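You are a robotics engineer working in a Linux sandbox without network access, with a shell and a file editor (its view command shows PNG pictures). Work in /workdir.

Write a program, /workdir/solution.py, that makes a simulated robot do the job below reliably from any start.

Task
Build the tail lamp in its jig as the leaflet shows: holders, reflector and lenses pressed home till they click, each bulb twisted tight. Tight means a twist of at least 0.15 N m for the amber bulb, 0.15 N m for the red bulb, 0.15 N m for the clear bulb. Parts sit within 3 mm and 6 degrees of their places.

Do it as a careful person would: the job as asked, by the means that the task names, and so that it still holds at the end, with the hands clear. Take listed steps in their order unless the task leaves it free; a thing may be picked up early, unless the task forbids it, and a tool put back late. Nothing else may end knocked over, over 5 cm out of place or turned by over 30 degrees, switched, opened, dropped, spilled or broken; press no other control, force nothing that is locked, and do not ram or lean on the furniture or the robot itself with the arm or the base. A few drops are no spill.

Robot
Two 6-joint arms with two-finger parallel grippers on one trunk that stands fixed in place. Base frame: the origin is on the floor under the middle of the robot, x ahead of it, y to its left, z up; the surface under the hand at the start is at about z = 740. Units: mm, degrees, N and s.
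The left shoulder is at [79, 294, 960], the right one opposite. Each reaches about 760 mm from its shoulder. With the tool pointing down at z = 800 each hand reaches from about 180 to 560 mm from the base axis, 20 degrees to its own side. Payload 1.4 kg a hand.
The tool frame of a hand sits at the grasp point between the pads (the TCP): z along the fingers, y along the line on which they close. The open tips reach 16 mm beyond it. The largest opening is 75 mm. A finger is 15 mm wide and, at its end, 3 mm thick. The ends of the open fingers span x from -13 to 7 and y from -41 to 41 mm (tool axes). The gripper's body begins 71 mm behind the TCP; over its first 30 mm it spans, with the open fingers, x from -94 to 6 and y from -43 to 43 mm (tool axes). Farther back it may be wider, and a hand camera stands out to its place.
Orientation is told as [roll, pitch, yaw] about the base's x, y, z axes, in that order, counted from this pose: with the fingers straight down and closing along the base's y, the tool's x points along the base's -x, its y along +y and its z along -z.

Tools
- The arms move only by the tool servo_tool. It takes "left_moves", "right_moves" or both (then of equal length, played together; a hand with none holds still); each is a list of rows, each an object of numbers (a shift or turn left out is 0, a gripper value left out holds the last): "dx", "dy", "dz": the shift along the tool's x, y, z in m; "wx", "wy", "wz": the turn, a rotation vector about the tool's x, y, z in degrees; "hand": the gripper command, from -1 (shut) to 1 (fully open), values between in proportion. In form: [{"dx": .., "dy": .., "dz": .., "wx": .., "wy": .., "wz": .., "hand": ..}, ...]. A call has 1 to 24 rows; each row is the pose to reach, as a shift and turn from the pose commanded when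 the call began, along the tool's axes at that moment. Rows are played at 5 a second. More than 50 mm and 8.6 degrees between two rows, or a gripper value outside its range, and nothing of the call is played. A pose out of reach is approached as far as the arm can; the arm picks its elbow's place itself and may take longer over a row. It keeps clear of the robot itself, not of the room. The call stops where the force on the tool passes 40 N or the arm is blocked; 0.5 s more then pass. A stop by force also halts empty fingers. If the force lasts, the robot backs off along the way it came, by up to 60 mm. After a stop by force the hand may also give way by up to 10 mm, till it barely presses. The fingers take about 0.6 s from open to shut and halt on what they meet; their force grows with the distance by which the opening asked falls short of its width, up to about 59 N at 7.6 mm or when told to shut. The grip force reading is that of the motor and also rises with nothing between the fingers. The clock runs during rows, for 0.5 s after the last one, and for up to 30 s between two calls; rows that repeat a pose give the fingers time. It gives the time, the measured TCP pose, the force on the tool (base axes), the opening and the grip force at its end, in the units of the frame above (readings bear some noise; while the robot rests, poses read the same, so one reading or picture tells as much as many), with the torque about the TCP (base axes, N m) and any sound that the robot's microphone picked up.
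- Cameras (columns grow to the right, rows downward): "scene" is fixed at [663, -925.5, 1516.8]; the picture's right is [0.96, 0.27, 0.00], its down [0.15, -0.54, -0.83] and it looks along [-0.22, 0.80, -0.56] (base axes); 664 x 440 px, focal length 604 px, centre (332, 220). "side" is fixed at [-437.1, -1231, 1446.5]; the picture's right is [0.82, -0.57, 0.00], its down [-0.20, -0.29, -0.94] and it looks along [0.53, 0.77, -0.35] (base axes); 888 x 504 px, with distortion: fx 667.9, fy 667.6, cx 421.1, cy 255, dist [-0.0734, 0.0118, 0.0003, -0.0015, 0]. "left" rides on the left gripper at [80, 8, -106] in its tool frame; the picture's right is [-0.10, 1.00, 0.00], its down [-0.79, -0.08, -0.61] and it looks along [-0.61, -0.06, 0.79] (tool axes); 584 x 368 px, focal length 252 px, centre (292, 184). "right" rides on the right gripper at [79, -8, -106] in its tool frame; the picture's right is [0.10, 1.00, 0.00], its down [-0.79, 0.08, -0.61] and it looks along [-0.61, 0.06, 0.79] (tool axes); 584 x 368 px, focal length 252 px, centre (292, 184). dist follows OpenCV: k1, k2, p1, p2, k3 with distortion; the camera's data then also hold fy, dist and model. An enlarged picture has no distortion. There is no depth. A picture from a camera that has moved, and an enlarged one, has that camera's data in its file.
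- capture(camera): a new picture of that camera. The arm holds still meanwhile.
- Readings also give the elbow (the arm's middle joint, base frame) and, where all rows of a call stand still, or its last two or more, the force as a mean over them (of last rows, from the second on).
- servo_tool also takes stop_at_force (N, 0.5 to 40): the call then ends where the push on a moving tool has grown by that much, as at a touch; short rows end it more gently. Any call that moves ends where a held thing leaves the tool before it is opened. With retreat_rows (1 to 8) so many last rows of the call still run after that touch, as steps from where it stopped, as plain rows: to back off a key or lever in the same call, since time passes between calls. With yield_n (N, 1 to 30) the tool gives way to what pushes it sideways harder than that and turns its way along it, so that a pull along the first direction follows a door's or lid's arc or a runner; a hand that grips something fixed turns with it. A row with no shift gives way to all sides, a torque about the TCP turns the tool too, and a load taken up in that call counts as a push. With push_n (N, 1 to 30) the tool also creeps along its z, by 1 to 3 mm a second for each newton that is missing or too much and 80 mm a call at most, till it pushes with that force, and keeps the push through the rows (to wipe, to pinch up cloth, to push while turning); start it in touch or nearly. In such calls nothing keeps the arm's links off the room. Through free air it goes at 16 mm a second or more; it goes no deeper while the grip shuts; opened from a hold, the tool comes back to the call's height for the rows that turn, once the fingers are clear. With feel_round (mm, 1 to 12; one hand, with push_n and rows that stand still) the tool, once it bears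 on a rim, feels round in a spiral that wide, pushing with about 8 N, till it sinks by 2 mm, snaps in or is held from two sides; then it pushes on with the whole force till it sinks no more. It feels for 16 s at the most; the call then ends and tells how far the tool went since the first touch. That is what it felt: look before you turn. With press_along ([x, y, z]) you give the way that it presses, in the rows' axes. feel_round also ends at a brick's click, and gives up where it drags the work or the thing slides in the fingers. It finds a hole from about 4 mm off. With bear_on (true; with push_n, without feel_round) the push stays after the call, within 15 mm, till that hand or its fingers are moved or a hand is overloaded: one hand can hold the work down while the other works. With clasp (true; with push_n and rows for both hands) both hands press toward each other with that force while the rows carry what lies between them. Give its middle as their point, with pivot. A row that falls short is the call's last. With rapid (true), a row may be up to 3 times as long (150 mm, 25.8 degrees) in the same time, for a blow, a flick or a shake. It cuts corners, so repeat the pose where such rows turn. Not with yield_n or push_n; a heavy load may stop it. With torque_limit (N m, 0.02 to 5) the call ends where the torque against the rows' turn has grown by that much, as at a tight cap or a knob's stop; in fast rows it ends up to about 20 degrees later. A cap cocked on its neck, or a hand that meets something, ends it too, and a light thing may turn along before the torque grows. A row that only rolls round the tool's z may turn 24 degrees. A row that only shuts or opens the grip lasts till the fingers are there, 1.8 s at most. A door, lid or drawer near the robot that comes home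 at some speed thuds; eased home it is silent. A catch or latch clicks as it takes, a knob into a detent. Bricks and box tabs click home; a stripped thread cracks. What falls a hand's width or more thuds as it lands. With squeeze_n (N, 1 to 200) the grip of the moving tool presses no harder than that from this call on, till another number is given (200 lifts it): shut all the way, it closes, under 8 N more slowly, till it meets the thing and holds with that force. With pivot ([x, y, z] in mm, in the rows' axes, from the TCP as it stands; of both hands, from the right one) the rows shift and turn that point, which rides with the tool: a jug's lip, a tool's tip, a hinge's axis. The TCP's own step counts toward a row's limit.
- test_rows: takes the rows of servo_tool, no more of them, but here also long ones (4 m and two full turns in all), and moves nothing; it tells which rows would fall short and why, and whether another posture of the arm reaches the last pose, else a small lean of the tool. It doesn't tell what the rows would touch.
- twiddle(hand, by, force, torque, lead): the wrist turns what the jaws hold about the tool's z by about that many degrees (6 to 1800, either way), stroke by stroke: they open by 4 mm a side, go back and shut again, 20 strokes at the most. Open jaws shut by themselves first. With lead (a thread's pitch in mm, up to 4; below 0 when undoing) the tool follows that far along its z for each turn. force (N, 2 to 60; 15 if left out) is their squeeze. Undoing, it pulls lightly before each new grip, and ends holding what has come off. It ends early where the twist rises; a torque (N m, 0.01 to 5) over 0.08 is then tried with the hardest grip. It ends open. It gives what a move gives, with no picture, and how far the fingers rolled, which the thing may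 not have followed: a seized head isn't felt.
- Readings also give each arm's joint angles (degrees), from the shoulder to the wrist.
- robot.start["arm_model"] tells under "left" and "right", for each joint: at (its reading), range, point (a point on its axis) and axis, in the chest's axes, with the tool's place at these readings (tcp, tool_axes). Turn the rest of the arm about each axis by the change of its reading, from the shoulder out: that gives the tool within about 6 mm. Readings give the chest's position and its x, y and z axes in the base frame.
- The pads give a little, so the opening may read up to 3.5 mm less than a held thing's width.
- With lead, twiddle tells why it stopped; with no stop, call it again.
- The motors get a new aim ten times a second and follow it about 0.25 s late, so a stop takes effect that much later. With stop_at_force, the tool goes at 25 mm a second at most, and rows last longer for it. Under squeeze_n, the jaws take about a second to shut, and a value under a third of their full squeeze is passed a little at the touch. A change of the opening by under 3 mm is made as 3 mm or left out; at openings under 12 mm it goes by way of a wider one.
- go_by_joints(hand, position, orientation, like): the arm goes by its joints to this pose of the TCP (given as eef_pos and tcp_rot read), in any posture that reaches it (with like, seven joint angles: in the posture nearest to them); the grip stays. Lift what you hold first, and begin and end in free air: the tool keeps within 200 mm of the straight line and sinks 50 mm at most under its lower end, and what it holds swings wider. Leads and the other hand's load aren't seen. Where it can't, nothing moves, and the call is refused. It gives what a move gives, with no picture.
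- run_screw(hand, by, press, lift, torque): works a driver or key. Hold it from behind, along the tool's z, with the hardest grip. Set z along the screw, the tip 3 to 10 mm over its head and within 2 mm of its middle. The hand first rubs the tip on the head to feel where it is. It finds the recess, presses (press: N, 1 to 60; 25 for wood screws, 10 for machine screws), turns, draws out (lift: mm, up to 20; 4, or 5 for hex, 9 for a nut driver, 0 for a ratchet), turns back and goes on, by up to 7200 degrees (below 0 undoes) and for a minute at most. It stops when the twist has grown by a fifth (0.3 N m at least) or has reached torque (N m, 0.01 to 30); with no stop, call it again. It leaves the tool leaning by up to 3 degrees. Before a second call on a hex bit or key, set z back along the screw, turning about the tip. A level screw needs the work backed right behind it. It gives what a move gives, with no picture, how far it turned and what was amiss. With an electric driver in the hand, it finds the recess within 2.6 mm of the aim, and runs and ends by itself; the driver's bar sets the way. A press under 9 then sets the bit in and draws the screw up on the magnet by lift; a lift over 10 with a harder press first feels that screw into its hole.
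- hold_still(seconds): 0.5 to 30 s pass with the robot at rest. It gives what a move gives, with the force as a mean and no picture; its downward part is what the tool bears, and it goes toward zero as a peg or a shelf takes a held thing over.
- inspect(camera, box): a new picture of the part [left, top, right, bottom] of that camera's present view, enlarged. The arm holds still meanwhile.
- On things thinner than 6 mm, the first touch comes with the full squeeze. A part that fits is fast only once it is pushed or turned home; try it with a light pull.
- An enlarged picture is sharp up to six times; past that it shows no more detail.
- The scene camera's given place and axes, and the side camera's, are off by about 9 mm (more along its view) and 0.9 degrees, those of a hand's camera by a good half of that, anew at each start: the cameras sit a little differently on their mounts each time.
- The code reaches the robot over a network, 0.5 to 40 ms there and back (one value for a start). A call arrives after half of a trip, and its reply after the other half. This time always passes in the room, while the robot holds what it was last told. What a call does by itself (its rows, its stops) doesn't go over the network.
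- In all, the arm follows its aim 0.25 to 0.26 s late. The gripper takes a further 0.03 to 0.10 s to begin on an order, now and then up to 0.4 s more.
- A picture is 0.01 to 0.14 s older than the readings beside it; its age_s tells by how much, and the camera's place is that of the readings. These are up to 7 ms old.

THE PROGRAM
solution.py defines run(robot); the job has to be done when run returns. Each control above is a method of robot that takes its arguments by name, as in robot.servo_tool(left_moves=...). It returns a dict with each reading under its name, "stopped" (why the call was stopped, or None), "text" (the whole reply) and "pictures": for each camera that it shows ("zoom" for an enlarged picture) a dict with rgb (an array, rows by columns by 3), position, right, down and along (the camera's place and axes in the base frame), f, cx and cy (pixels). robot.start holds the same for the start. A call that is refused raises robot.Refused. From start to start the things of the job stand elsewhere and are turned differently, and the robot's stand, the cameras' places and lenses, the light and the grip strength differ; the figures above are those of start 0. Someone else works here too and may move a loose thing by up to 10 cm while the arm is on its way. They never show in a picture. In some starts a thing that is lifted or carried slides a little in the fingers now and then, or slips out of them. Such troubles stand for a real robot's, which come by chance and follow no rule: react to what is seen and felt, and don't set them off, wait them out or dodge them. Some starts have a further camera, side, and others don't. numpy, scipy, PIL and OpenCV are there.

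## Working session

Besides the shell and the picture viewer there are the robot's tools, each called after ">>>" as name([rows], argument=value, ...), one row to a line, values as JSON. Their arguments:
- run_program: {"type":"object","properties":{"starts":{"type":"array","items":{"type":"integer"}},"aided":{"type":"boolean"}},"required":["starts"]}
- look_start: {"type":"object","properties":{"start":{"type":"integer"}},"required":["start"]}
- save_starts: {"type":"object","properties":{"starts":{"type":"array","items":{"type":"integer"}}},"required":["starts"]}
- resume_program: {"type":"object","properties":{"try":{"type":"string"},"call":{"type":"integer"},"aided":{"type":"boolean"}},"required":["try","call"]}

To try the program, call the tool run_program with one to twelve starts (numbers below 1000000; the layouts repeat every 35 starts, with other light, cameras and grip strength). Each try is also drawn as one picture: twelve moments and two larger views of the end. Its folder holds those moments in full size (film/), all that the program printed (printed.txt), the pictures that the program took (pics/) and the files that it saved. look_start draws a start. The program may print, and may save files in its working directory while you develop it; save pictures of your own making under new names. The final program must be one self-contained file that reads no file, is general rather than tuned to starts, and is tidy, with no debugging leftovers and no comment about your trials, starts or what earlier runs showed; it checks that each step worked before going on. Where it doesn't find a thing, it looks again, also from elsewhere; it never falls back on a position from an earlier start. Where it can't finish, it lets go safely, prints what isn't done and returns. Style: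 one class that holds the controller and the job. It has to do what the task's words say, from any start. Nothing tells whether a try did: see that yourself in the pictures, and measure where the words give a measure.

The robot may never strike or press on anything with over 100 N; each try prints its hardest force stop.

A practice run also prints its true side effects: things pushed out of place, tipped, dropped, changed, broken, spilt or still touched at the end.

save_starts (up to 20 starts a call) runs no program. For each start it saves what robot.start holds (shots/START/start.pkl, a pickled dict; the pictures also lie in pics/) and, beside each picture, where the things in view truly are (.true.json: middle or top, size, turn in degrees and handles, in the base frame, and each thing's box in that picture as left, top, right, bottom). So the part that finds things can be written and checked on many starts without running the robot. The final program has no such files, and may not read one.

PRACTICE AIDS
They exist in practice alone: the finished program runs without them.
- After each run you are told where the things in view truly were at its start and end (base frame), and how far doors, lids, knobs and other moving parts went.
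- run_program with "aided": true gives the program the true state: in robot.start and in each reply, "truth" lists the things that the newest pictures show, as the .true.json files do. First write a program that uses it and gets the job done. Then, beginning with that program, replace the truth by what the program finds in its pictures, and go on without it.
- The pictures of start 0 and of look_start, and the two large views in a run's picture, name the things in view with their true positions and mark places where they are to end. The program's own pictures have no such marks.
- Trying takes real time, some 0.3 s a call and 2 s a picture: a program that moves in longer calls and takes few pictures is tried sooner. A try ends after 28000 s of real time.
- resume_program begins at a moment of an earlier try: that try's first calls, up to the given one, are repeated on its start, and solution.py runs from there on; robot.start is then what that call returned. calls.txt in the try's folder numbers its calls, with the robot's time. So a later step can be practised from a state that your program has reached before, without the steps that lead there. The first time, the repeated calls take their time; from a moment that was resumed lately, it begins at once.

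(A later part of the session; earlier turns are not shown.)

```bash
cd /workdir; ls; wc -l src/*.py; cat src/10_geometry.py
```

```text
dev
pics
runs
shots
solution.py
src
src_bak1
src_bak2
src_bak3
src_bak4
start0
   511 src/10_geometry.py
   138 src/15_things.py
   193 src/20_arms.py
   241 src/30_sight.py
   102 src/40_room.py
   115 src/45_plan.py
   148 src/50_survey.py
   189 src/60_handling.py
   184 src/70_seating.py
   101 src/80_job.py
  1922 total
"""Builds the tail lamp in its jig: housing, holders, bulbs, reflector, lenses.

Each arm first calibrates itself by looking at the jig.  Parts are found by colour and outline
with the hand cameras, carried with grasps that a small planner picks (by way of the bench where
one grasp will not do), and every step is checked by sound, feel and sight.
Units are mm, degrees and N.  Poses are 4 x 4 matrices in the robot's base frame.
"""
from itertools import chain, islice, tee
from types import SimpleNamespace as Record

import cv2
import numpy as np
from scipy.spatial import ConvexHull
from scipy.spatial.transform import Rotation

inv, norm = np.linalg.inv, np.linalg.norm


# ---------------------------------------------------------------- rigid motions

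def pose(place=(0, 0, 0), axes=np.eye(3)):
    place, axes = np.asarray(place, float), np.asarray(axes, float)
    T = np.zeros(np.broadcast_shapes(place.shape[:-1], axes.shape[:-2]) + (4, 4))
    T[..., :3, :3], T[..., :3, 3], T[..., 3, 3] = axes, place, 1
    return T


def shift(x=0, y=0, z=0):
    return pose((x, y, z))


def about(axis, degrees):
    """Rotation matrices about x, y or z (0, 1, 2)."""
    angle = np.radians(degrees)
    R = np.zeros(np.shape(angle) + (3, 3))
    i, j = (axis + 1) % 3, (axis + 2) % 3
    R[..., axis, axis] = 1
    R[..., i, i] = R[..., j, j] = np.cos(angle)
    R[..., j, i], R[..., i, j] = np.sin(angle), -np.sin(angle)
    return R


def turn(axis, degrees):
    return pose(axes=about(axis, degrees))


def step(d):
    """The pose for a shift d[:3] and a rotation vector d[3:]."""
    d = np.asarray(d, float)
    axes = Rotation.from_rotvec(d[..., 3:].reshape(-1, 3), degrees=True).as_matrix()
    return pose(d[..., :3], axes.reshape(d.shape[:-1] + (3, 3)))


def between(A, B):
    """The step that leads from pose A to pose B, in A's axes."""
    D = inv(A) @ B
    spin = Rotation.from_matrix(D[..., :3, :3].reshape(-1, 3, 3)).as_rotvec(degrees=True)
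    return np.concatenate([D[..., :3, 3], spin.reshape(D.shape[:-2] + (3,))], -1)


def subdivide(start, poses, stride, angle):
    """The poses with as many more between them as keep each step within a stride and an angle."""
    out = []
    for A, B in zip([start, *poses], poses):
        d = between(A, B)
        n = max(1, int(np.ceil(max(norm(d[:3]) / stride, norm(d[3:]) / angle))))
        out += [A @ step(d * k / n) for k in range(1, n + 1)]
    return out


def carried(T, point=(0, 0, 0)):
    """The matrix that turns a small step of a frame's child T into the same step of the frame."""
    R, (x, y, z) = T[:3, :3], T[:3, 3] - point
    lever = np.radians([[0, -z, y], [z, 0, -x], [-y, x, 0]])
    return np.block([[R, lever @ R], [np.zeros((3, 3)), R]])


def apply(T, points):
    return np.asarray(points, float) @ np.swapaxes(T[..., :3, :3], -1, -2) + (
        T[:3, 3] if T.ndim == 2 else T[..., None, :3, 3])


def unit(v):
    return np.asarray(v, float) / np.maximum(norm(v, axis=-1, keepdims=True), 1e-9)


def angle_between(a, b):
    return np.degrees(np.arccos(np.clip((unit(a) * unit(b)).sum(-1), -1, 1)))


def ramp(value, zero, one):
    return np.clip((value - zero) / (one - zero), 0, 1)


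# ---------------------------------------------------------------- shapes
# A shape is a set of convex solids with sample points along their edges.  A row of `edges` holds
# the point, the tangent, the normals of both faces, the outward direction, the colour step that
# is expected toward the inside (zero: any) and 0, 1 or 2 for outline only, crease or paint.

ANY, BRIGHT, DARK = (0, 0, 0), (.33, .33, .33), (-.33, -.33, -.33)
CUE = {"green": (-.7, 1, -.3), "blue": (-.7, -.2, .9), "yellow": (.45, .45, -.9),
       "amber": (.8, 0, -.8), "red": (.8, -.5, -.3), "clear": (-1, -.2, 1.3), "white": BRIGHT}


def ring(radius, z, x=0, y=0, n=40):
    a = np.arange(n) * 2 * np.pi / n
    return np.c_[x + radius * np.cos(a), y + radius * np.sin(a), np.full(n, z)]


def rect(half_x, half_y, z, x=0, y=0, radius=0):
    corners = []
    for k, (sx, sy) in enumerate(((1, 1), (-1, 1), (-1, -1), (1, -1))):
        for a in np.radians(90 * k + np.array([0, 30, 60, 90] if radius else [0])):
            corners.append((x + sx * (half_x - radius) + radius * np.cos(a),
                            y + sy * (half_y - radius) + radius * np.sin(a), z))
    return np.array(corners)


def edge_rows(a, b, gap, normals, outward, cue, kind):
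    n = max(1, round(norm(b - a) / gap))
    points = a + (b - a) * (np.arange(n)[:, None] + .5) / n
    return np.c_[points, np.tile(np.r_[unit(b - a), normals, outward, cue, kind], (n, 1))]


def solid(outlines, colour=None, cue=ANY, creases=False, gap=2.):
    corners = np.vstack(outlines)
    hull = ConvexHull(corners)
    normals, rows = hull.equations[:, :3], []
    for f, neighbours in enumerate(hull.neighbors):
        for k, g in enumerate(neighbours):
            flat = normals[f] @ normals[g]
            if g > f and flat < .9998:
                a, b = corners[np.delete(hull.simplices[f], k)]
                rows.append(edge_rows(a, b, gap, np.r_[normals[f], normals[g]],
                                      unit(normals[f] + normals[g]), cue, creases and flat < .85))
    body = Record(corners=corners, planes=np.unique(hull.equations.round(4), axis=0), colour=colour)
    return Record(edges=np.vstack(rows), solids=[body], patches=[body])


def paint(outline, colour=None, cue=ANY, gap=2., up=(0, 0, 1)):
    rows = [edge_rows(a, b, gap, np.r_[up, up], np.cross(unit(b - a), (0, 0, 1)), cue, 2)
            for a, b in zip(outline, np.roll(outline, -1, 0))]
    patches = [Record(corners=outline, colour=colour)] if colour else []
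    return Record(edges=np.vstack(rows), solids=[], patches=patches)


def join(*shapes):
    return Record(edges=np.vstack([s.edges for s in shapes]),
                  solids=[b for s in shapes for b in s.solids],
                  patches=[b for s in shapes for b in s.patches])


def moved(shape, T):
    """A shape's edges and solids in the axes in which it lies at T."""
    E, R = shape.edges.copy(), T[:3, :3]
    E[:, :3], E[:, 3:15] = apply(T, E[:, :3]), (E[:, 3:15].reshape(-1, 4, 3) @ R.T).reshape(-1, 12)
    solids = [Record(corners=apply(T, b.corners), planes=b.planes @ inv(T), colour=b.colour) for b in shape.solids]
    return Record(edges=E, solids=solids, patches=solids)


def hidden(eye, points, solids, margin=.3):
    """Which points have one of the solids between them and the eye."""
    out = np.zeros(len(points), bool)
    for body in solids:
        a = body.planes[:, :3] @ eye + body.planes[:, 3] + margin
        b = points @ body.planes[:, :3].T + body.planes[:, 3] + margin
        t = a / np.where(np.abs(a - b) < 1e-9, 1e-9, a - b)
        enter = np.where((a > 0) & (b <= 0), t, 0).max(1)
        leave = np.where((a <= 0) & (b > 0), t, 1).min(1)
        out |= ~((a > 0) & (b > 0)).any(1) & (enter < leave)
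    return out


# Jig and housing share their axes: x runs from the amber end to the reflector, z is up.
BENCH_Z, JIG_TOP, BOARD_TOP = 740., 8., 10.
BENCH_X, BENCH_Y = (-520., 560.), (-256., 425.)
SOCKET_X = (-86., -24., 38.)
HOLDER_COLOURS, LAMP_COLOURS = ("green", "blue", "yellow"), ("amber", "red", "clear")
DECK, REFLECTOR_X, BORE, THREAD, RING_PITCH = 17.3, 94., 12., 2.8, 4.
FLANGE, HOLDER_TOP, GLOBE_Z, GLOBE_R, LENS_TOP, REFLECTOR_TOP = 12., 30., 34., 12.63, 57., 13.8


def jig_shape():
    parts = [solid([rect(144.3, 54.7, z) for z in (0, -7.6)], "brown", DARK)]
    profile = ((0, 0), (6.6, 0), (10.7, 1.5))
    for a in (-1, 1):
        parts.append(solid([rect(4.05 - c, 20.1, z, a * (122.85 + c)) for z, c in profile], "pale", BRIGHT, True))
        for b in (-1, 1):
            parts.append(solid([rect(12.05, 4.05 - c, z, a * 100.05, b * (33.75 + c)) for z, c in profile],
                               "pale", BRIGHT, True))
            parts.append(solid([ring(3.9, z, a * 136.05, b * 46.05, 12) for z in (0, 1.3)], "pale", BRIGHT))
    for x, colour in zip(SOCKET_X, ("amber", "red", "white")):
        parts.append(paint(rect(18.2, 4.7, 0, x - .1, -46.5), colour, CUE[colour]))
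    return join(*parts)


def housing_shape():
    parts = [solid([rect(117.8, 28.8, z) for z in (0, DECK - .3)], "black", DARK)]
    for x, colour in zip(SOCKET_X, HOLDER_COLOURS):
        parts.append(paint(ring(19.9, DECK, x), colour, CUE[colour]))
        parts.append(paint(ring(16.75, DECK, x), "black", -np.array(CUE[colour])))
        wall = np.vstack([rect(1.7, 21.2, DECK, 22.7), rect(.95, 21.2, 23, 21.95)])
        parts += [solid([wall @ about(2, 90 * k).T + (x, 0, 0)], gap=4) for k in range(4)]
    for s in (-1, 1):
        parts.append(solid([rect(.8, 26.6, z, REFLECTOR_X + s * 17.7) for z in (DECK, 21.1)], gap=4))
        parts.append(solid([rect(16.9, .8, z, REFLECTOR_X, s * 25.8) for z in (DECK, 21.1)], gap=4))
    return join(*parts)


def holder_shape(colour):
    cue = CUE[colour]
    return join(solid([ring(11.1, 0), ring(12.82, 1.55), ring(12.82, FLANGE)], colour, cue, gap=1),
                solid([ring(16, FLANGE), ring(16, FLANGE + 2.5)], colour, cue, gap=1),
                solid([ring(12.82, FLANGE + 2.5), ring(12.82, HOLDER_TOP)], colour, cue, True, 1),
                paint(ring(9, HOLDER_TOP - 1), gap=1), paint(ring(7.8, HOLDER_TOP - 1), "bore", DARK, 1))


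def bulb_shape(colour):
    glass = ((7, 18.4), (10.2, 26), (12.05, 30), (GLOBE_R, GLOBE_Z), (12.1, 38), (10.3, 42), (7.4, 45), (1, 46.95))
    return join(solid([ring(5.9, 0), ring(7.5, 1.6), ring(7.5, 18.4)], "metal", gap=1),
                solid([ring(r, z, n=32) for r, z in glass], colour, CUE[colour], gap=1))


def lens_shape(colour):
    outlines = [rect(half, half, z, radius=4.7) for half, z in ((28, 0), (28, 55), (26.1, LENS_TOP))]
    return join(solid(outlines, colour + " glass", CUE[colour], gap=1.5),
                paint(rect(27.5, 27.5, 55.8, radius=4.7), None, CUE[colour], 3))


def reflector_shape():
    top = [rect(15 - c, 22.8 - c, z) for z, c in ((7.6, 0), (REFLECTOR_TOP - 1.5, 0), (REFLECTOR_TOP, 1.5))]
    return join(solid([rect(15, 22.8, z) for z in (0, 7.6)], "black", gap=1), solid(top, "red", CUE["red"], gap=1))


def board_shape():
    sockets = [solid([ring(13, z, 30, y, 24) for z in (BOARD_TOP, 22)], "pale", BRIGHT) for y in (-60, 0, 60)]
    return join(solid([rect(65, 95, z) for z in (0, BOARD_TOP)], "wood", (.6, 0, -.8), gap=5), *sockets)


def leaflet_shape():
    """The leaning card; its origin is the middle of its lower edge."""
    return solid([rect(210, 1, 0), rect(210, 1, 265, 0, 186)], "white", (0, 0, .7), gap=8)


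def finger_shape(width):
    """The fingers as the hand's own camera sees them, in the tool's axes."""
    sections = ((16, -4.2, 6.1, 2.95), (1.1, -17.9, 5.7, 5.85), (-11, -27, 5.8, 8), (-45, -55, 5.4, 22.5))
    parts = []
    for s in (-1, 1):
        for pair in zip(sections, sections[1:]):
            parts.append(solid([[(back, s * width / 2, z), (front, s * width / 2, z),
                                 (front, s * (width / 2 + thick), z),
                                 (max(back, front - 12), s * (width / 2 + thick), z)]
                                for z, back, front, thick in pair], cue=DARK, gap=1))
    shape = join(*parts)
    E = shape.edges
    lengthwise, outer = np.abs(E[:, 5]) > .2, np.abs(E[:, 1]) > width / 2 + 1
    shape.edges = E[(lengthwise & outer) | (E[:, 2] > 15)]
    shape.edges[:, :3] = apply(inv(step((-.3, 0, 1.4, 0, .7, 0))), shape.edges[:, :3])
    shape.solids = []
    return shape


# ---------------------------------------------------------------- the arms

SIDE = {"left": 1, "right": -1}
DOWN = np.diag([-1., 1, -1])
UPPER_ARM, FOREARM, WRIST_DROP, WRIST_TO_TCP = 264., np.array([245., 0, 60]), 74., np.array([44., 0, 166.3])
STRAIGHT = np.degrees(np.arctan2(FOREARM[2], FOREARM[0]))
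JOINT_LOW = np.array([-100., -60, 24, -88, 2, -118])
JOINT_HIGH = np.array([100., 118, 160, 88, 178, 118])
STIFFNESS, FLEX = np.array([6.5, 6.5, 6.5, .35, .33, .3]), .14
JOINT_SPREAD, MOUNT_SPREAD = (.6, .6, 1.2, 3, 2.5, 3), (3.5, 3.5, 7, .5, .5, .5)
JOINT_PLAY = (.15, .15, .2, .7, .7, .7)
FULL_OPEN, JAW_GAP, PAD = 75., 5.5, np.array([-1.5, 0, 8])
HOVER, REGRASP, HOPELESS = 60., 5., 80.
SQUEEZE, BEARING = 50., 18.
TIGHT, WRIST_FRICTION = .15, .06
CELL, MAP_CORNER, MAP_CELLS = 2., np.array([0., -800.]), (520, 800)


def chart(points):
    """A map of the bench on which the hull of some points is marked."""
    area = np.zeros(MAP_CELLS, np.uint8)
    fill(area, ((points[:, :2] - MAP_CORNER) / CELL)[:, ::-1] - .5)
    return area


def under(values, points):
    """The values of a map of the bench under some points."""
    cell = np.clip((points[..., :2] - MAP_CORNER) / CELL, 0, np.array(MAP_CELLS) - 1).astype(int)
    return values[cell[..., 0], cell[..., 1]]


def arm_links(hand, shoulder, q):
    """The tool's pose, the elbow, the forearm's end and the wrist's axes at joint angles q."""
    s = SIDE[hand]
    swing = about(2, -s * q[..., 0])
    upper = swing @ about(1, q[..., 1])
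    fore = upper @ about(1, q[..., 2] - 90)
    wrist = fore @ about(1, q[..., 3] - 90)
    axes = wrist @ about(0, s * (q[..., 4] - 90)) @ about(2, s * q[..., 5]) @ DOWN
    elbow = shoulder + 20 * swing[..., 0] + UPPER_ARM * upper[..., 2]
    end = elbow + fore @ FOREARM
    return pose(end - WRIST_DROP * wrist[..., 2] + axes @ WRIST_TO_TCP, axes), elbow, end, wrist


def arm_joints(hand, shoulder, T):
    """The joint angles for tool poses T; a straight elbow tells that it is too far."""
    s, axes = SIDE[hand], T[..., :3, :3]
    centre = T[..., :3, 3] - axes @ WRIST_TO_TCP - shoulder
    swing = np.degrees(np.arctan2(centre[..., 1], centre[..., 0]))
    M = about(2, -swing) @ axes @ DOWN
    pitch = np.arctan2(M[..., 0, 2], M[..., 2, 2])
    out = norm(centre[..., :2], axis=-1) - 20 + WRIST_DROP * np.sin(pitch)
    up = centre[..., 2] + WRIST_DROP * np.cos(pitch)
    span, fore = np.hypot(out, up), norm(FOREARM)
    lean = np.arccos(np.clip((UPPER_ARM ** 2 + span ** 2 - fore ** 2) / (2 * UPPER_ARM * span), -1, 1))
    bend = np.arccos(np.clip((span ** 2 - UPPER_ARM ** 2 - fore ** 2) / (2 * UPPER_ARM * fore), -1, 1))
    q2 = np.degrees(np.arctan2(out, up) - lean)
    q3 = np.degrees(bend) + STRAIGHT
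    return np.stack([-s * swing, q2, q3, np.degrees(pitch) - q2 - q3 + 180,
                     90 - s * np.degrees(np.arcsin(np.clip(M[..., 1, 2], -1, 1))),
                     s * np.degrees(np.arctan2(M[..., 1, 0], M[..., 1, 1]))], -1)


def paced(hand, shoulder, start, poses):
    """The tool poses with more between them where the elbow is nearly straight, as it follows only slowly there."""
    out, ahead = [start], list(poses)[::-1]
    while ahead:
        q = arm_joints(hand, shoulder, np.array([out[-1], ahead[-1]]))
        if np.ptp(1 / np.sin(np.radians(np.clip(q[:, 2] - STRAIGHT, 8, 90)))) > .25:
            ahead.append(arm_links(hand, shoulder, q.mean(0))[0])
        else:
            out.append(ahead.pop())
    return out[1:]


def friction(q):
    """By how many degrees each joint trails its command; the wrist's trails more as it bears more of the hand."""
    return np.array([.03, .26, .05, .34 + .42 * abs(np.sin(np.radians(q[1:4].sum()))), .44, .45])


def camera_mount(hand):
    s = SIDE[hand]
    axes = Rotation.from_matrix([[-.0975 * s, -.787, -.6092], [.9952, -.077 * s, -.0597 * s], [0, -.6121, .7908]])
    return pose((79.45, 7.8 * s, -107.2), axes.as_matrix())


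def hand_points(width):
    """Points on the outside of the fingers, the gripper and its camera, in the tool's axes."""
    points = []
    for z, back, thick in ((16, -4.5, 3), (11, -9.5, 4), (6, -14, 5), (0, -20, 6), (-11, -33, 8), (-23, -52, 14),
                           (-35, -70, 20), (-47, -86, 25), (-60, -94, 26)):
        for x in np.linspace(back, 6.2, int((6 - back) / (8 if z > 0 else 20)) + 2):
            points += [(x, s * (width / 2 + y), z) for s in (-1, 1) for y in (0, thick)]
    points += [(x, y, -72) for x in (-94, -60, -28, 6) for y in np.linspace(-56, 56, 8)]
    points += [(x, y, -100) for x in (-94, 6) for y in (-45, -15, 15, 45)]
    points += [(x, 0, -110) for x in (25, 40, 55)]
    cube = np.array([(x, y, z) for x in (-15, 15) for y in (-22, 0, 22) for z in (-15, 15)])
    return np.vstack([points, cube @ about(1, -37).T + (88, 0, -118)])


HAND_CORNERS = np.vstack([hand_points(0)[-12:], rect(50, 58, -66, -44), rect(50, 45, -100, -44)])


# ---------------------------------------------------------------- pictures

def project(view, points):
    """Pixels of points that are given in the camera's axes."""
    return points[..., :2] / np.maximum(points[..., 2:], 1) * view.f + view.centre


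def pixels(view, T, points):
    return project(view, apply(inv(view.T) @ T, points))


def on_plane(view, pixel, z):
    ray = view.T[:3, :3] @ np.r_[(np.asarray(pixel) - view.centre) / view.f, 1]
    return view.T[:3, 3] + ray * (z - view.T[2, 3]) / min(ray[2], -1e-3)


def fill(image, outline, value=1):
    hull = cv2.convexHull((np.clip(outline, -4000, 4000) * 8).astype(np.int32))
    cv2.fillConvexPoly(image, hull, value, cv2.LINE_8, 3)


def visible_edges(view, shape, T, mask):
    """The shape's edge samples that show when it lies at T in the camera's axes."""
    E, eye = shape.edges, inv(T)[:3, 3]
    sight = unit(eye - E[:, :3])
    facing1, facing2 = (sight * E[:, 6:9]).sum(1), (sight * E[:, 9:12]).sum(1)
    outline = (facing1 > 0) != (facing2 > 0)
    keep = outline | ((np.minimum(facing1, facing2) > .12) & (E[:, 18] > 0))
    E, outline = E[keep], outline[keep]
    X = apply(T, E[:, :3])
    u = project(view, X)
    keep = (X[:, 2] > 30) & (u > 3).all(1) & (u < view.size - 4).all(1)
    column, row = u[keep].round().astype(int).T
    keep[keep] = ~mask[row, column]
    if keep.sum() > 400:
        # Far and finely drawn edges must not outweigh near ones: one sample is kept in each small square.
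        squares = (u[keep] * 90 / view.f).astype(int) @ (1, 1000)
        keep[keep] = np.isin(np.arange(len(squares)), np.unique(squares, return_index=True)[1])
    keep[keep] = ~hidden(eye, E[keep, :3] + 1.3 * E[keep, 6:9] * (E[keep, 18:] > 1), shape.solids)
    E, X, u, outline = E[keep], X[keep], u[keep], outline[keep]
    if len({body.colour for body in shape.solids}) == 1:
        outline &= ~hidden(eye, 2 * E[:, :3] - eye, shape.solids)
    tangent = project(view, X + E[:, 3:6] @ T[:3, :3].T * .1) - u
    outward = project(view, X + E[:, 12:15] @ T[:3, :3].T * .1) - u
    normal = unit(tangent[:, ::-1] * (1, -1))
    normal *= np.where((normal * outward).sum(1) < 0, -1, 1)[:, None]
    return E[:, :3], u, normal, E[:, 15:18] * (outline | (E[:, 18] > 1))[:, None]


def edge_response(view, u, normal, cue, reach):
    """How strong a fitting edge the picture has at each pixel along the normals, out to one beyond reach."""
    line = u[:, None] + np.arange(-reach - 2, reach + 2.01)[None, :, None] * normal[:, None]
    across = (normal[:, ::-1] * (1, -1))[:, None]
    profile = sum(cv2.remap(view.smooth, (line + k * across).astype(np.float32), None, cv2.INTER_LINEAR,
                            borderMode=cv2.BORDER_REPLICATE) for k in (-1.2, 0, 1.2)) / 3
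    slope = (profile[:, :-2] - profile[:, 2:]) / 2
    r = np.where(cue.any(1)[:, None], (slope * cue[:, None]).sum(2), np.sqrt((slope ** 2).mean(2)))
    return r, np.maximum(r[:, 1:-1], 0) * (r[:, 1:-1] >= r[:, :-2]) * (r[:, 1:-1] > r[:, 2:])


def nearest_edges(view, u, normal, cue, reach):
    """How far along each normal the picture has a fitting edge, and how strong it is."""
    r, peaks = edge_response(view, u, normal, cue, reach)
    merit = np.sqrt(peaks) * np.exp(-.5 * np.linspace(-1, 1, 2 * reach + 1) ** 2)
    k, j = merit.argmax(1) + 1, np.arange(len(u))
    a, b, c = r[j, k - 1], r[j, k], r[j, k + 1]
    offset = k - 1 - reach + np.clip(.5 * (a - c) / np.minimum(a - 2 * b + c, -1e-6), -.5, .5)
    return offset, b * (merit.max(1) > 0)


def edge_motion(view, T, X, normal):
    """By how many pixels edge samples move along their normals for small steps of their shape."""
    Y = apply(T, X)
    g = np.c_[normal, -(normal * Y[:, :2]).sum(1) / Y[:, 2]] / Y[:, 2:] * view.f @ T[:3, :3]
    return np.c_[g, np.radians(np.cross(X, g))]


def sharpness(view):
    """Within how many pixels an edge is still the same edge."""
    return 2 + view.f / 700


def likely_poses(view, shape, T, cov, mask, count):
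    """The poses, within the covariance round T, at which most of a shape's edges meet edges of the picture."""
    local, root, width = inv(view.T) @ T, np.linalg.cholesky(cov), sharpness(view)
    samples = visible_edges(view, shape, local, mask)
    X, u, normal, cue = (a[::len(a) // 250 + 1] for a in samples)
    if len(X) < 15:
        return []
    J = edge_motion(view, local, X, normal) @ root
    _, sizes, modes = np.linalg.svd(J / np.sqrt(len(X)), full_matrices=False)
    ticks = [np.arange(-n, n + 1) * 3.2 / max(n, 1) for n in np.minimum(4 * sizes[:3] / width, 16).astype(int)]
    Z = np.stack(np.meshgrid(*ticks), -1).reshape(-1, 3) @ modes[:3]
    Z = Z[norm(Z, axis=1) < 3.6]
    offsets = np.clip(Z @ J.T, -150, 150).round().astype(int)
    reach = np.abs(offsets).max() + 4
    trust = ramp(edge_response(view, u, normal, cue, reach)[1], .7, 5)
    near = np.maximum.reduce([np.roll(trust, k, 1) * np.exp(-(k / width) ** 2) for k in range(-4, 5)])
    merit = 2 * near[np.arange(len(X)), offsets + reach].mean(1) - (Z ** 2).sum(1) / 60
    poses = []
    while len(poses) < count and np.isfinite(merit.max()):
        k = merit.argmax()
        poses.append(T @ step(root @ Z[k]))
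        merit[((offsets - offsets[k]) ** 2).mean(1) < (1.5 * width) ** 2] = -np.inf
    return poses


def fit_edges(view, shape, T, cov, reach, mask, start=None):
    """Moves a shape, expected at T with covariance cov, onto the picture's edges.

    Gives its pose, the picture's information about it and the share of its edges that were found."""
    expected = inv(view.T) @ T
    T, stiffness = expected if start is None else inv(view.T) @ start, inv(cov)
    finest = sharpness(view)
    for reach in np.geomspace(max(reach, finest), finest, 5 if reach > 2.5 * finest else 3).round().astype(int):
        X, u, normal, cue = visible_edges(view, shape, T, mask)
        if len(X) < 15:
            return None
        offset, strength = nearest_edges(view, u, normal, cue, reach)
        target, trust = u + offset[:, None] * normal, ramp(strength, .7, 3.5)
        # Neighbouring samples share their errors, so many of them count as no more than sixty.
        share = min(1., 60 / len(X)) / (.3 + view.f / 2500) ** 2
        for scale in reach / np.array([1.5, 2, 2.5, 2.5]):
            miss = ((target - project(view, apply(T, X))) * normal).sum(1)
            J = edge_motion(view, T, X, normal)
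            weight = share * trust / (1 + (miss / scale) ** 2) ** 2
            information = J.T @ (J * weight[:, None])
            T = T @ step(np.linalg.solve(information + stiffness,
                                         J.T @ (weight * miss) + stiffness @ between(T, expected)))
    found, off = (np.abs(miss) < finest * .55) & (trust > .15), between(expected, T)
    return Record(T=view.T @ T, information=information, found=found.mean(), count=len(X), points=X, hits=found,
                  merit=2 * found.mean() - off @ stiffness @ off / 60)


def ring_strength(view, T):
    """How clearly a picture shows the rings on the top of a lens at T; about .5 where they are, under .2 elsewhere."""
    x, y = np.meshgrid(*2 * [np.arange(-28, 28.1, .5)])
    u = pixels(view, T, np.stack([x, y, np.full_like(x, LENS_TOP - 1)], -1)).astype(np.float32)
    top = cv2.remap(np.log(view.smooth + 8).mean(2), u, None, cv2.INTER_LINEAR, borderMode=cv2.BORDER_REPLICATE)
    ripple = cv2.GaussianBlur(top, (0, 0), 1) - cv2.GaussianBlur(top, (0, 0), 2.5)
    ripple /= np.sqrt(cv2.GaussianBlur(ripple ** 2, (0, 0), 4)) + .001
    radius = np.hypot(x, y)[10:-10, 10:-10]
    disc = (radius > 3) & (radius < 23)
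    waves = [(disc * wave(2 * np.pi * radius / RING_PITCH)).astype(np.float32) for wave in (np.cos, np.sin)]
    return np.hypot(*(cv2.matchTemplate(ripple, wave, cv2.TM_CCORR) for wave in waves)).max() / disc.sum()
```

```bash
cd /workdir; cat src/15_things.py src/20_arms.py
```

```text
# ---------------------------------------------------------------- colours and things

# Ranges of log(red / green), log(blue / green) and log(brightness), all against the bench top.
COLOURS = {
    "brown": ((.12, .55), (-.4, .15), (-2.2, -.45)),
    "black": ((-.2, .1), (-.05, .5), (-4, -.7)),
    "wood": ((.1, .4), (-.6, -.12), (-1, .4)),
    "white": ((-.15, .05), (.07, .4), (-.6, 1)),
    "pale": ((-.15, .1), (-.15, .3), (-.5, 1)),
    "green": ((-2, -.25), (-1.2, .1), (-2.5, .5)),
    "blue": ((-2, -.15), (.35, 2), (-2.5, .5)),
    "yellow": ((0, .3), (-4, -.62), (-2, .6)),
    "amber": ((.33, .8), (-4, -.62), (-2, .6)),
    "red": ((.58, 3), (-.25, .6), (-2.5, .5)),
    "clear": ((-.2, .04), (.06, .3), (-.65, 1)),
    "metal": ((-.2, .1), (.03, .3), (-1, 1)),
    "amber glass": ((.09, .65), (-1.6, -.085), (-1.3, .6)),
    "red glass": ((.1, 1.6), (-.09, .2), (-1.6, .5)),
    "clear glass": ((-.2, .02), (.03, .3), (-.7, 1)),
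}


# How the parts go in, in the leaflet's order: the heights over its seat at which a part clears its neighbours,
# clears the rim and catches, its play to the sides, the gap that the jaws have room to open by, the most that
# it is pressed with, and by how many degrees it may lie askew between the open jaws.
FITS = {"housing": Record(hover=40, entry=11, catch=0, play=3.6, gap=JAW_GAP, press=0, skew=0),
        "holder": Record(hover=40, entry=12, catch=6, play=3.2, gap=2.6, press=27, skew=24),
        "bulb": Record(hover=40, entry=12, catch=0, play=2.4, gap=JAW_GAP, press=0, skew=26),
        "reflector": Record(hover=34, entry=4, catch=1, play=2, gap=3, press=33, skew=24),
        "lens": Record(hover=72, entry=6, catch=1, play=2, gap=3, press=33, skew=14)}


def alike(one, other):
    """Whether two colours can be taken for each other."""
    return all(a[0] < b[1] - .05 and b[0] < a[1] - .05 for a, b in zip(COLOURS[one], COLOURS[other]))


def make_thing(kind, colour, shape, symmetry, tilts=(0,), falls=()):
    """symmetry tells in how many turns about its z it looks the same; 0 stands for round.

    It rests at one of the tilts, or after a fall at one of the falls."""
    corners = np.vstack([body.corners for body in shape.solids])
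    middle = (corners.min(0) + corners.max(0)) / 2
    rests = []
    for tilt in tilts + falls:
        T = turn(1, tilt) @ shift(*-middle)
        rests.append(shift(z=-apply(T, corners)[:, 2].min()) @ T)
    return Record(kind=kind, colour=colour, shape=shape, symmetry=symmetry, rests=rests[:len(tilts)], all_rests=rests,
                  corners=corners, middle=middle, radius=norm(corners - middle, axis=1).max(),
                  T=None, home=False, aside=False, tries=0)


def make_grasps(thing, hold, width, leans, floor=-np.inf, cost=0., seats=True):
    """The ways to grip a thing.  Each has the tool's poses in the thing's axes for all turns that don't show.

    The hold's origin comes between the pads, which close along its y.  Coming from above, the fingers
    stay higher on the thing than floor.  A grasp is worse for seating where the hand's camera sees a
    bulb's base hidden behind its globe."""
    turns = turn(2, np.linspace(0, 360, thing.symmetry or 24, endpoint=False))
    grasps = []
    for lean in leans:
        G = hold @ turn(1, lean) @ pose(axes=DOWN) @ shift(*-PAD)
        if abs(lean) < 75:
            G = shift(z=max(floor - apply(G, hand_points(width)[:36])[:, 2].min(), 0)) @ G
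        grasps.append(Record(poses=turns @ G, point=hold[:3, 3], width=width, lean=lean,
                             cost=cost + (thing.kind in ("reflector", "lens")) * (lean / 30) ** 2 * seats,
                             seating=4 * (thing.kind == "bulb" and 12 < lean < 60) if seats else 999))
    return grasps


def list_things():
    things = {"jig": make_thing("jig", "brown", jig_shape(), 1),
              "leaflet": make_thing("leaflet", "white", leaflet_shape(), 1),
              "board": make_thing("board", "wood", board_shape(), 1),
              "housing": make_thing("housing", "black", housing_shape(), 1)}
    for colour in LAMP_COLOURS:
        things[colour + " lens"] = make_thing("lens", colour + " glass", lens_shape(colour), 4, falls=(90, 180))
    for colour in HOLDER_COLOURS:
        things[colour + " holder"] = make_thing("holder", colour, holder_shape(colour), 0, (0, 101.6, 88), (180,))
    things["reflector"] = make_thing("reflector", "red", reflector_shape(), 2, falls=(90, 180))
    for colour in LAMP_COLOURS:
        things[colour + " bulb"] = make_thing("bulb", colour, bulb_shape(colour), 0, (81,))
    # The holds that can't seat a part serve to bring it nearer (by a socket's walls, by the ends, by the upper
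    # edge) or to turn it right way up after a fall.
    overturning = (-180, -132, -120, -90, 90, 120, 132)
    holds = {"housing": [(shift(x, 0, 10) @ turn(2, spin), 57.6, range(-36, 37, 12), 2.5, abs(x) / 30)
                         for x in (0, -30, 30) for spin in (0, 180)]
                        + [(shift(x, 0, 20) @ turn(2, spin), 47.5, (-54, -48, -36), DECK - .5, 6, False)
                           for x in SOCKET_X[1:] for spin in (90, -90)],
             "holder": [(shift(z=25), 25.6, range(-120, 121, 6), 19)]
                       + [(shift(z=15) @ turn(0, s), HOLDER_TOP, [0], -np.inf, 5, False) for s in (90, -90)],
             "bulb": [(shift(z=GLOBE_Z), 2 * GLOBE_R, range(-96, 97, 6))]
                     + [(shift(z=23.5) @ turn(0, s), 47, [0], -np.inf, 5, False) for s in (90, -90)],
             "reflector": [(shift(z=10), 45.6, range(-48, 49, 12), 5.3),
                           (shift(z=10) @ turn(2, 90), 30, range(-48, 49, 12), 5.3, .3),
                           (shift(z=5), 45.6, overturning, -np.inf, 1, False)],
             "lens": [(shift(z=38), 56, range(-48, 49, 12)), (shift(-12, 0, 46), 56, (-60, -54, -48), 0, 3, False),
                      (shift(z=26), 56, overturning, -np.inf, 1, False)]}
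    for name, thing in things.items():
        thing.name = name
        thing.grasps = [grasp for hold in holds.get(thing.kind, ()) for grasp in make_grasps(thing, *hold)]
    return things


def askew(thing, point, degrees):
    """A thing's pose when it is turned on the spot about one of its points."""
    spot = shift(*apply(thing.T, point))
    return spot @ turn(2, degrees) @ inv(spot) @ thing.T


def middle_of(thing):
    return apply(thing.T, thing.middle)


def painted(view, thing, T):
    """For each of a thing's colours, the pixels that would show it."""
    labels, names, eye = np.zeros(view.size[::-1], np.uint8), [None], apply(inv(T), view.T[:3, 3])
    patches = [p for p in thing.shape.patches if p.colour and (hasattr(p, "planes") or eye[2] > p.corners[0, 2])]
    to_camera = inv(view.T) @ T
    for patch in sorted(patches, key=lambda p: round(p.corners.mean(0) @ T[2, :3], 2)):
        if patch.colour not in names:
            names.append(patch.colour)
        fill(labels, project(view, apply(to_camera, patch.corners)), names.index(patch.colour))
    return {name: labels == k for k, name in enumerate(names) if name}


def covered(view, T, points):
    """The pixels behind the hull of those points that lie before the camera."""
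    area, X = np.zeros(view.size[::-1], np.uint8), apply(inv(view.T) @ T, points)
    if (X[:, 2] > 20).any():
        fill(area, project(view, X[X[:, 2] > 20]))
    return area > 0


def grown(mask, by):
    return cv2.dilate(mask.astype(np.uint8), np.ones((2 * by + 1, 2 * by + 1), np.uint8)) > 0


class TailLampJob:
    """The controller of both arms and the job."""

    def __init__(self, robot):
        self.robot, self.reading = robot, robot.start
        self.chest = np.array(robot.start["chest position"], float)
        self.shoulder = {h: self.chest + np.r_[robot.start["arm_model"][h]["point"][0][:2], 0] for h in SIDE}
        self.joint_offset = {h: np.zeros(6) for h in SIDE}
        self.arm_offset = {h: np.zeros(3) for h in SIDE}
        self.mount = {h: camera_mount(h) for h in SIDE}
        self.wanted = {h: self.read_pose(h) for h in SIDE}
        self.commanded = dict(self.wanted)
        self.sense = {h: np.zeros(6) for h in SIDE}
        self.tint = {h: np.ones(3) for h in SIDE}
        self.held = {h: None for h in SIDE}
        self.rounds = {h: 0 for h in SIDE}
        self.heard, self.taken, self.failed = [], [], []
        self.sightings, self.solved = [], np.zeros(30)
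        self.things = list_things()
        self.jig, self.housing = self.things["jig"], self.things["housing"]

    # ------------------------------------------------------------ kinematics

    def links(self, hand, q):
        """arm_links for the true arm at the motors' angles q."""
        return arm_links(hand, self.shoulder[hand] + self.arm_offset[hand], q + self.joint_offset[hand])

    def joints_for(self, hand, T):
        """The motors' angles that put the tool truly at the poses T."""
        return arm_joints(hand, self.shoulder[hand] + self.arm_offset[hand], T) - self.joint_offset[hand]

    def bulk(self, hand, T, points):
        """Points of the hand and points round the wrist at the true tool poses T."""
        _, _, end, wrist = self.links(hand, self.joints_for(hand, T))
        centre = T[..., :3, 3] - T[..., :3, :3] @ WRIST_TO_TCP
        balls = np.stack([end, centre, centre - 50 * wrist[..., 0], centre + 55 * wrist[..., 0]], -2)
        balls = balls[..., None, :] + 42 * np.vstack([np.eye(3), -np.eye(3)])
        return np.concatenate([apply(T, points), balls.reshape(T.shape[:-2] + (24, 3))], -2)

    def margin(self, hand, T):
        """About how many degrees the arm keeps from its joints' ends and its trunk at the true tool poses T."""
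        q = self.joints_for(hand, T)
        inside = np.minimum(q - JOINT_LOW, JOINT_HIGH - q).min(-1)
        stretch = q[..., 2] + self.joint_offset[hand][2] - JOINT_LOW[2] + 4
        x, y, z = np.moveaxis(self.bulk(hand, T, HAND_CORNERS) - self.chest, -1, 0)
        trunk = np.minimum.reduce([np.maximum(x - 161, z + 99), np.maximum(x - 145, np.abs(y) - 15),
                                   np.maximum(np.hypot(x - 60, np.abs(y) - 300) - 73, z - 84)]).min(-1)
        return np.minimum.reduce([inside, stretch, trunk / 2.5 + 2])

    def read_pose(self, hand):
        axes = Rotation.from_euler("xyz", self.reading[hand + "_tcp_rot"], degrees=True).as_matrix()
        return pose(self.reading[hand + "_eef_pos"], axes @ DOWN)

    def true_pose(self, hand, T):
        return self.links(hand, arm_joints(hand, self.shoulder[hand], T))[0]

    def motor_pose(self, hand, T):
        return arm_links(hand, self.shoulder[hand], self.joints_for(hand, T))[0]

    def tool(self, hand):
        """Where the tool truly is."""
        return self.true_pose(hand, self.read_pose(hand))

    def aim(self, hand):
        """Where the tool is truly meant to be."""
        return self.true_pose(hand, self.wanted[hand])

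    def width(self, hand):
        return self.reading[hand + "_width"]

    def force(self, hand):
        return np.array(self.reading[hand + "_wrist_force"])

    def height(self, hand):
        """How high the tool is; the arm bends under a load, which the motors don't tell."""
        return self.tool(hand)[2, 3] + FLEX * self.force(hand)[2]

    # ------------------------------------------------------------ moving

    def call(self, name, **arguments):
        reply = getattr(self.robot, name)(**arguments)
        if "clock" in reply:
            self.reading = reply
            self.heard += [line for line in reply["text"].splitlines() if line.startswith("heard")]
        return reply

    def play(self, hand, path, opening=None, rest=0, stride=40., load=0, **options):
        """Moves through the true tool poses of a path.  Gives the reason if it was stopped.

        Each joint is commanded ahead by the angle that its friction holds it back, and by the angle
        that it gives when the pads bear straight down with the load."""
        shoulder, wanted = self.shoulder[hand], self.wanted[hand]
        poses = subdivide(wanted, [self.motor_pose(hand, T) for T in path], stride, 7.2)
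        ahead, q, slowed = [], arm_joints(hand, shoulder, wanted), paced(hand, shoulder, wanted, poses)
        rest += 4 * (len(slowed) > len(poses))
        for T in slowed:
            q, before = arm_joints(hand, shoulder, T), q
            self.sense[hand] = np.clip(self.sense[hand] + (q - before) / .04, -1, 1)
            heights = (arm_links(hand, shoulder, q + np.eye(7, 6) / 100)[0] @ np.r_[PAD, 1])[:, 2]
            torques = load * np.degrees(heights[6] - heights[:6]) / 10
            ahead.append(arm_links(hand, shoulder, q + friction(q) * self.sense[hand] + torques / STIFFNESS)[0])
        ahead = subdivide(self.commanded[hand], ahead, 49, 8.5)
        ahead += (ahead or [self.commanded[hand]])[-1:] * rest
        self.wanted[hand], stopped = (poses or [wanted])[-1], None
        for first in range(0, len(ahead), 24):
            rows = self.rows(hand, ahead[first:first + 24], opening)
            reply = self.call("servo_tool", **{hand + "_moves": rows}, **options)
            self.commanded[hand] = ahead[first:first + 24][-1]
            stopped = reply["stopped"] or ("out of reach" if "out of reach" in reply["text"] else None)
            if stopped:
                break
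        if stopped:
            self.take_stock(hand, slack=True)
        return stopped

    def rows(self, hand, poses, opening=None):
        steps = between(self.commanded[hand], np.array(poses)) * (.001, .001, .001, 1, 1, 1)
        for before, spin in zip(steps[:, 3:], steps[1:, 3:]):
            if norm(spin - before) > 180:
                spin -= 360 * unit(spin)
        grip = {} if opening is None else {"hand": float(np.clip(2 * opening / FULL_OPEN - 1, -1, 1))}
        return [dict(zip(("dx", "dy", "dz", "wx", "wy", "wz"), d), **grip) for d in steps.tolist()]

    def in_reach(self, hand, path):
        """Asks the robot whether it can follow a path of true tool poses."""
        poses = self.motor_pose(hand, np.array(path)[::-(len(path) // 25 + 1)][::-1])
        return "fall short" not in self.call("test_rows", **{hand + "_moves": self.rows(hand, poses)})["text"]

    def take_stock(self, hand, slack=False):
        """Goes on from where the arm has come to rest, in free air or after a stop."""
        self.wanted[hand] = self.read_pose(hand)
        self.sense[hand] = self.sense[hand] * (not slack)
        q = arm_joints(hand, self.shoulder[hand], self.wanted[hand])
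        self.commanded[hand] = arm_links(hand, self.shoulder[hand], q + friction(q) * self.sense[hand])[0]

    def joint_path(self, hand, start, goal):
        a, b = self.joints_for(hand, start), self.joints_for(hand, goal)
        d = between(start, goal)
        n = int(max(np.abs(b - a).max() / 7, norm(d[3:]) / 7, norm(d[:3]) / 34)) + 1
        return self.links(hand, a + (b - a) * np.arange(1, n + 1)[:, None] / n)[0]

    # ------------------------------------------------------------ pictures

    def picture(self, hand, points=None, pad=1.15):
        """A picture from a hand's camera, enlarged to the given points if there are any."""
        self.take_stock(hand)
        shown = self.robot.start["pictures"][hand]
        size = np.array(shown["rgb"].shape[1::-1])
        box = None
        if points is not None:
            whole = Record(f=shown["f"], centre=np.array([shown["cx"], shown["cy"]]))
            u = np.clip(project(whole, apply(inv(self.tool(hand) @ self.mount[hand]), points)), 0, size)
            half = size / 2 * max((np.ptp(u, axis=0) / size).max() * pad, .2)
            if half[0] < .45 * size[0]:
                middle = np.clip((u.min(0) + u.max(0)) / 2, half, size - half)
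                box = [int(v) for v in np.r_[middle - half, middle + half].round()]
        if box:
            shot = self.call("inspect", camera=hand, box=box)["pictures"]["zoom"]
        else:
            shot = self.call("capture", camera=hand)["pictures"][hand]
        return self.make_view(hand, shot, self.width(hand))

    def make_view(self, hand, shot, width):
        axes = Rotation.from_matrix(np.array([shot["right"], shot["down"], shot["along"]]).T).as_matrix()
        rgb = np.asarray(shot["rgb"])
        view = Record(hand=hand, rgb=rgb, f=shot["f"], centre=np.array([shot["cx"], shot["cy"]]) - .5,
                      size=np.array(rgb.shape[1::-1]), width=width, colours={}, found=0,
                      smooth=cv2.GaussianBlur(rgb.astype(np.float32), (0, 0), .6 + shot["f"] / 2000),
                      joints=arm_joints(hand, self.shoulder[hand], pose(shot["position"], axes) @ inv(camera_mount(hand))))
        self.place_view(view)
        return view

    def place_view(self, view):
        """Sets a view's camera pose and the mask of the hand itself from the present calibration."""
        view.T = self.links(view.hand, view.joints)[0] @ self.mount[view.hand]
        mask, to_camera = np.zeros(view.size[::-1], np.uint8), inv(self.mount[view.hand])
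        sections = ((16.5, -5, 3.2), (1, -19, 6.2), (-11, -30, 8.5), (-45, -70, 23.5), (-66, -90, 25))
        for s in (-1, 1):
            for pair in zip(sections, sections[1:]):
                corners = [(x, s * (view.width / 2 + y), z) for z, back, thick in pair
                           for x, y in ((back, 0), (6.5, 0), (6.5, thick))]
                fill(mask, project(view, apply(to_camera, corners)))
        fill(mask, project(view, apply(to_camera, np.vstack([rect(50, 63, z, -43) for z in (-62, -100)]))))
        grow = 2 * int(1.5 + view.f / 250) + 1
        view.mask = cv2.dilate(mask, np.ones((grow, grow), np.uint8)) > 0

    def viewpoint(self, hand, point, distance, yaw, pitch, roll=0, raised=16):
        """The tool pose that puts a point so many degrees above the middle of the picture."""
        axes = about(2, yaw) @ about(1, pitch) @ about(0, roll) @ DOWN
        sight = self.mount[hand] @ turn(0, raised) @ (0, 0, distance, 1)
        return pose(point - axes @ sight[:3], axes)
```

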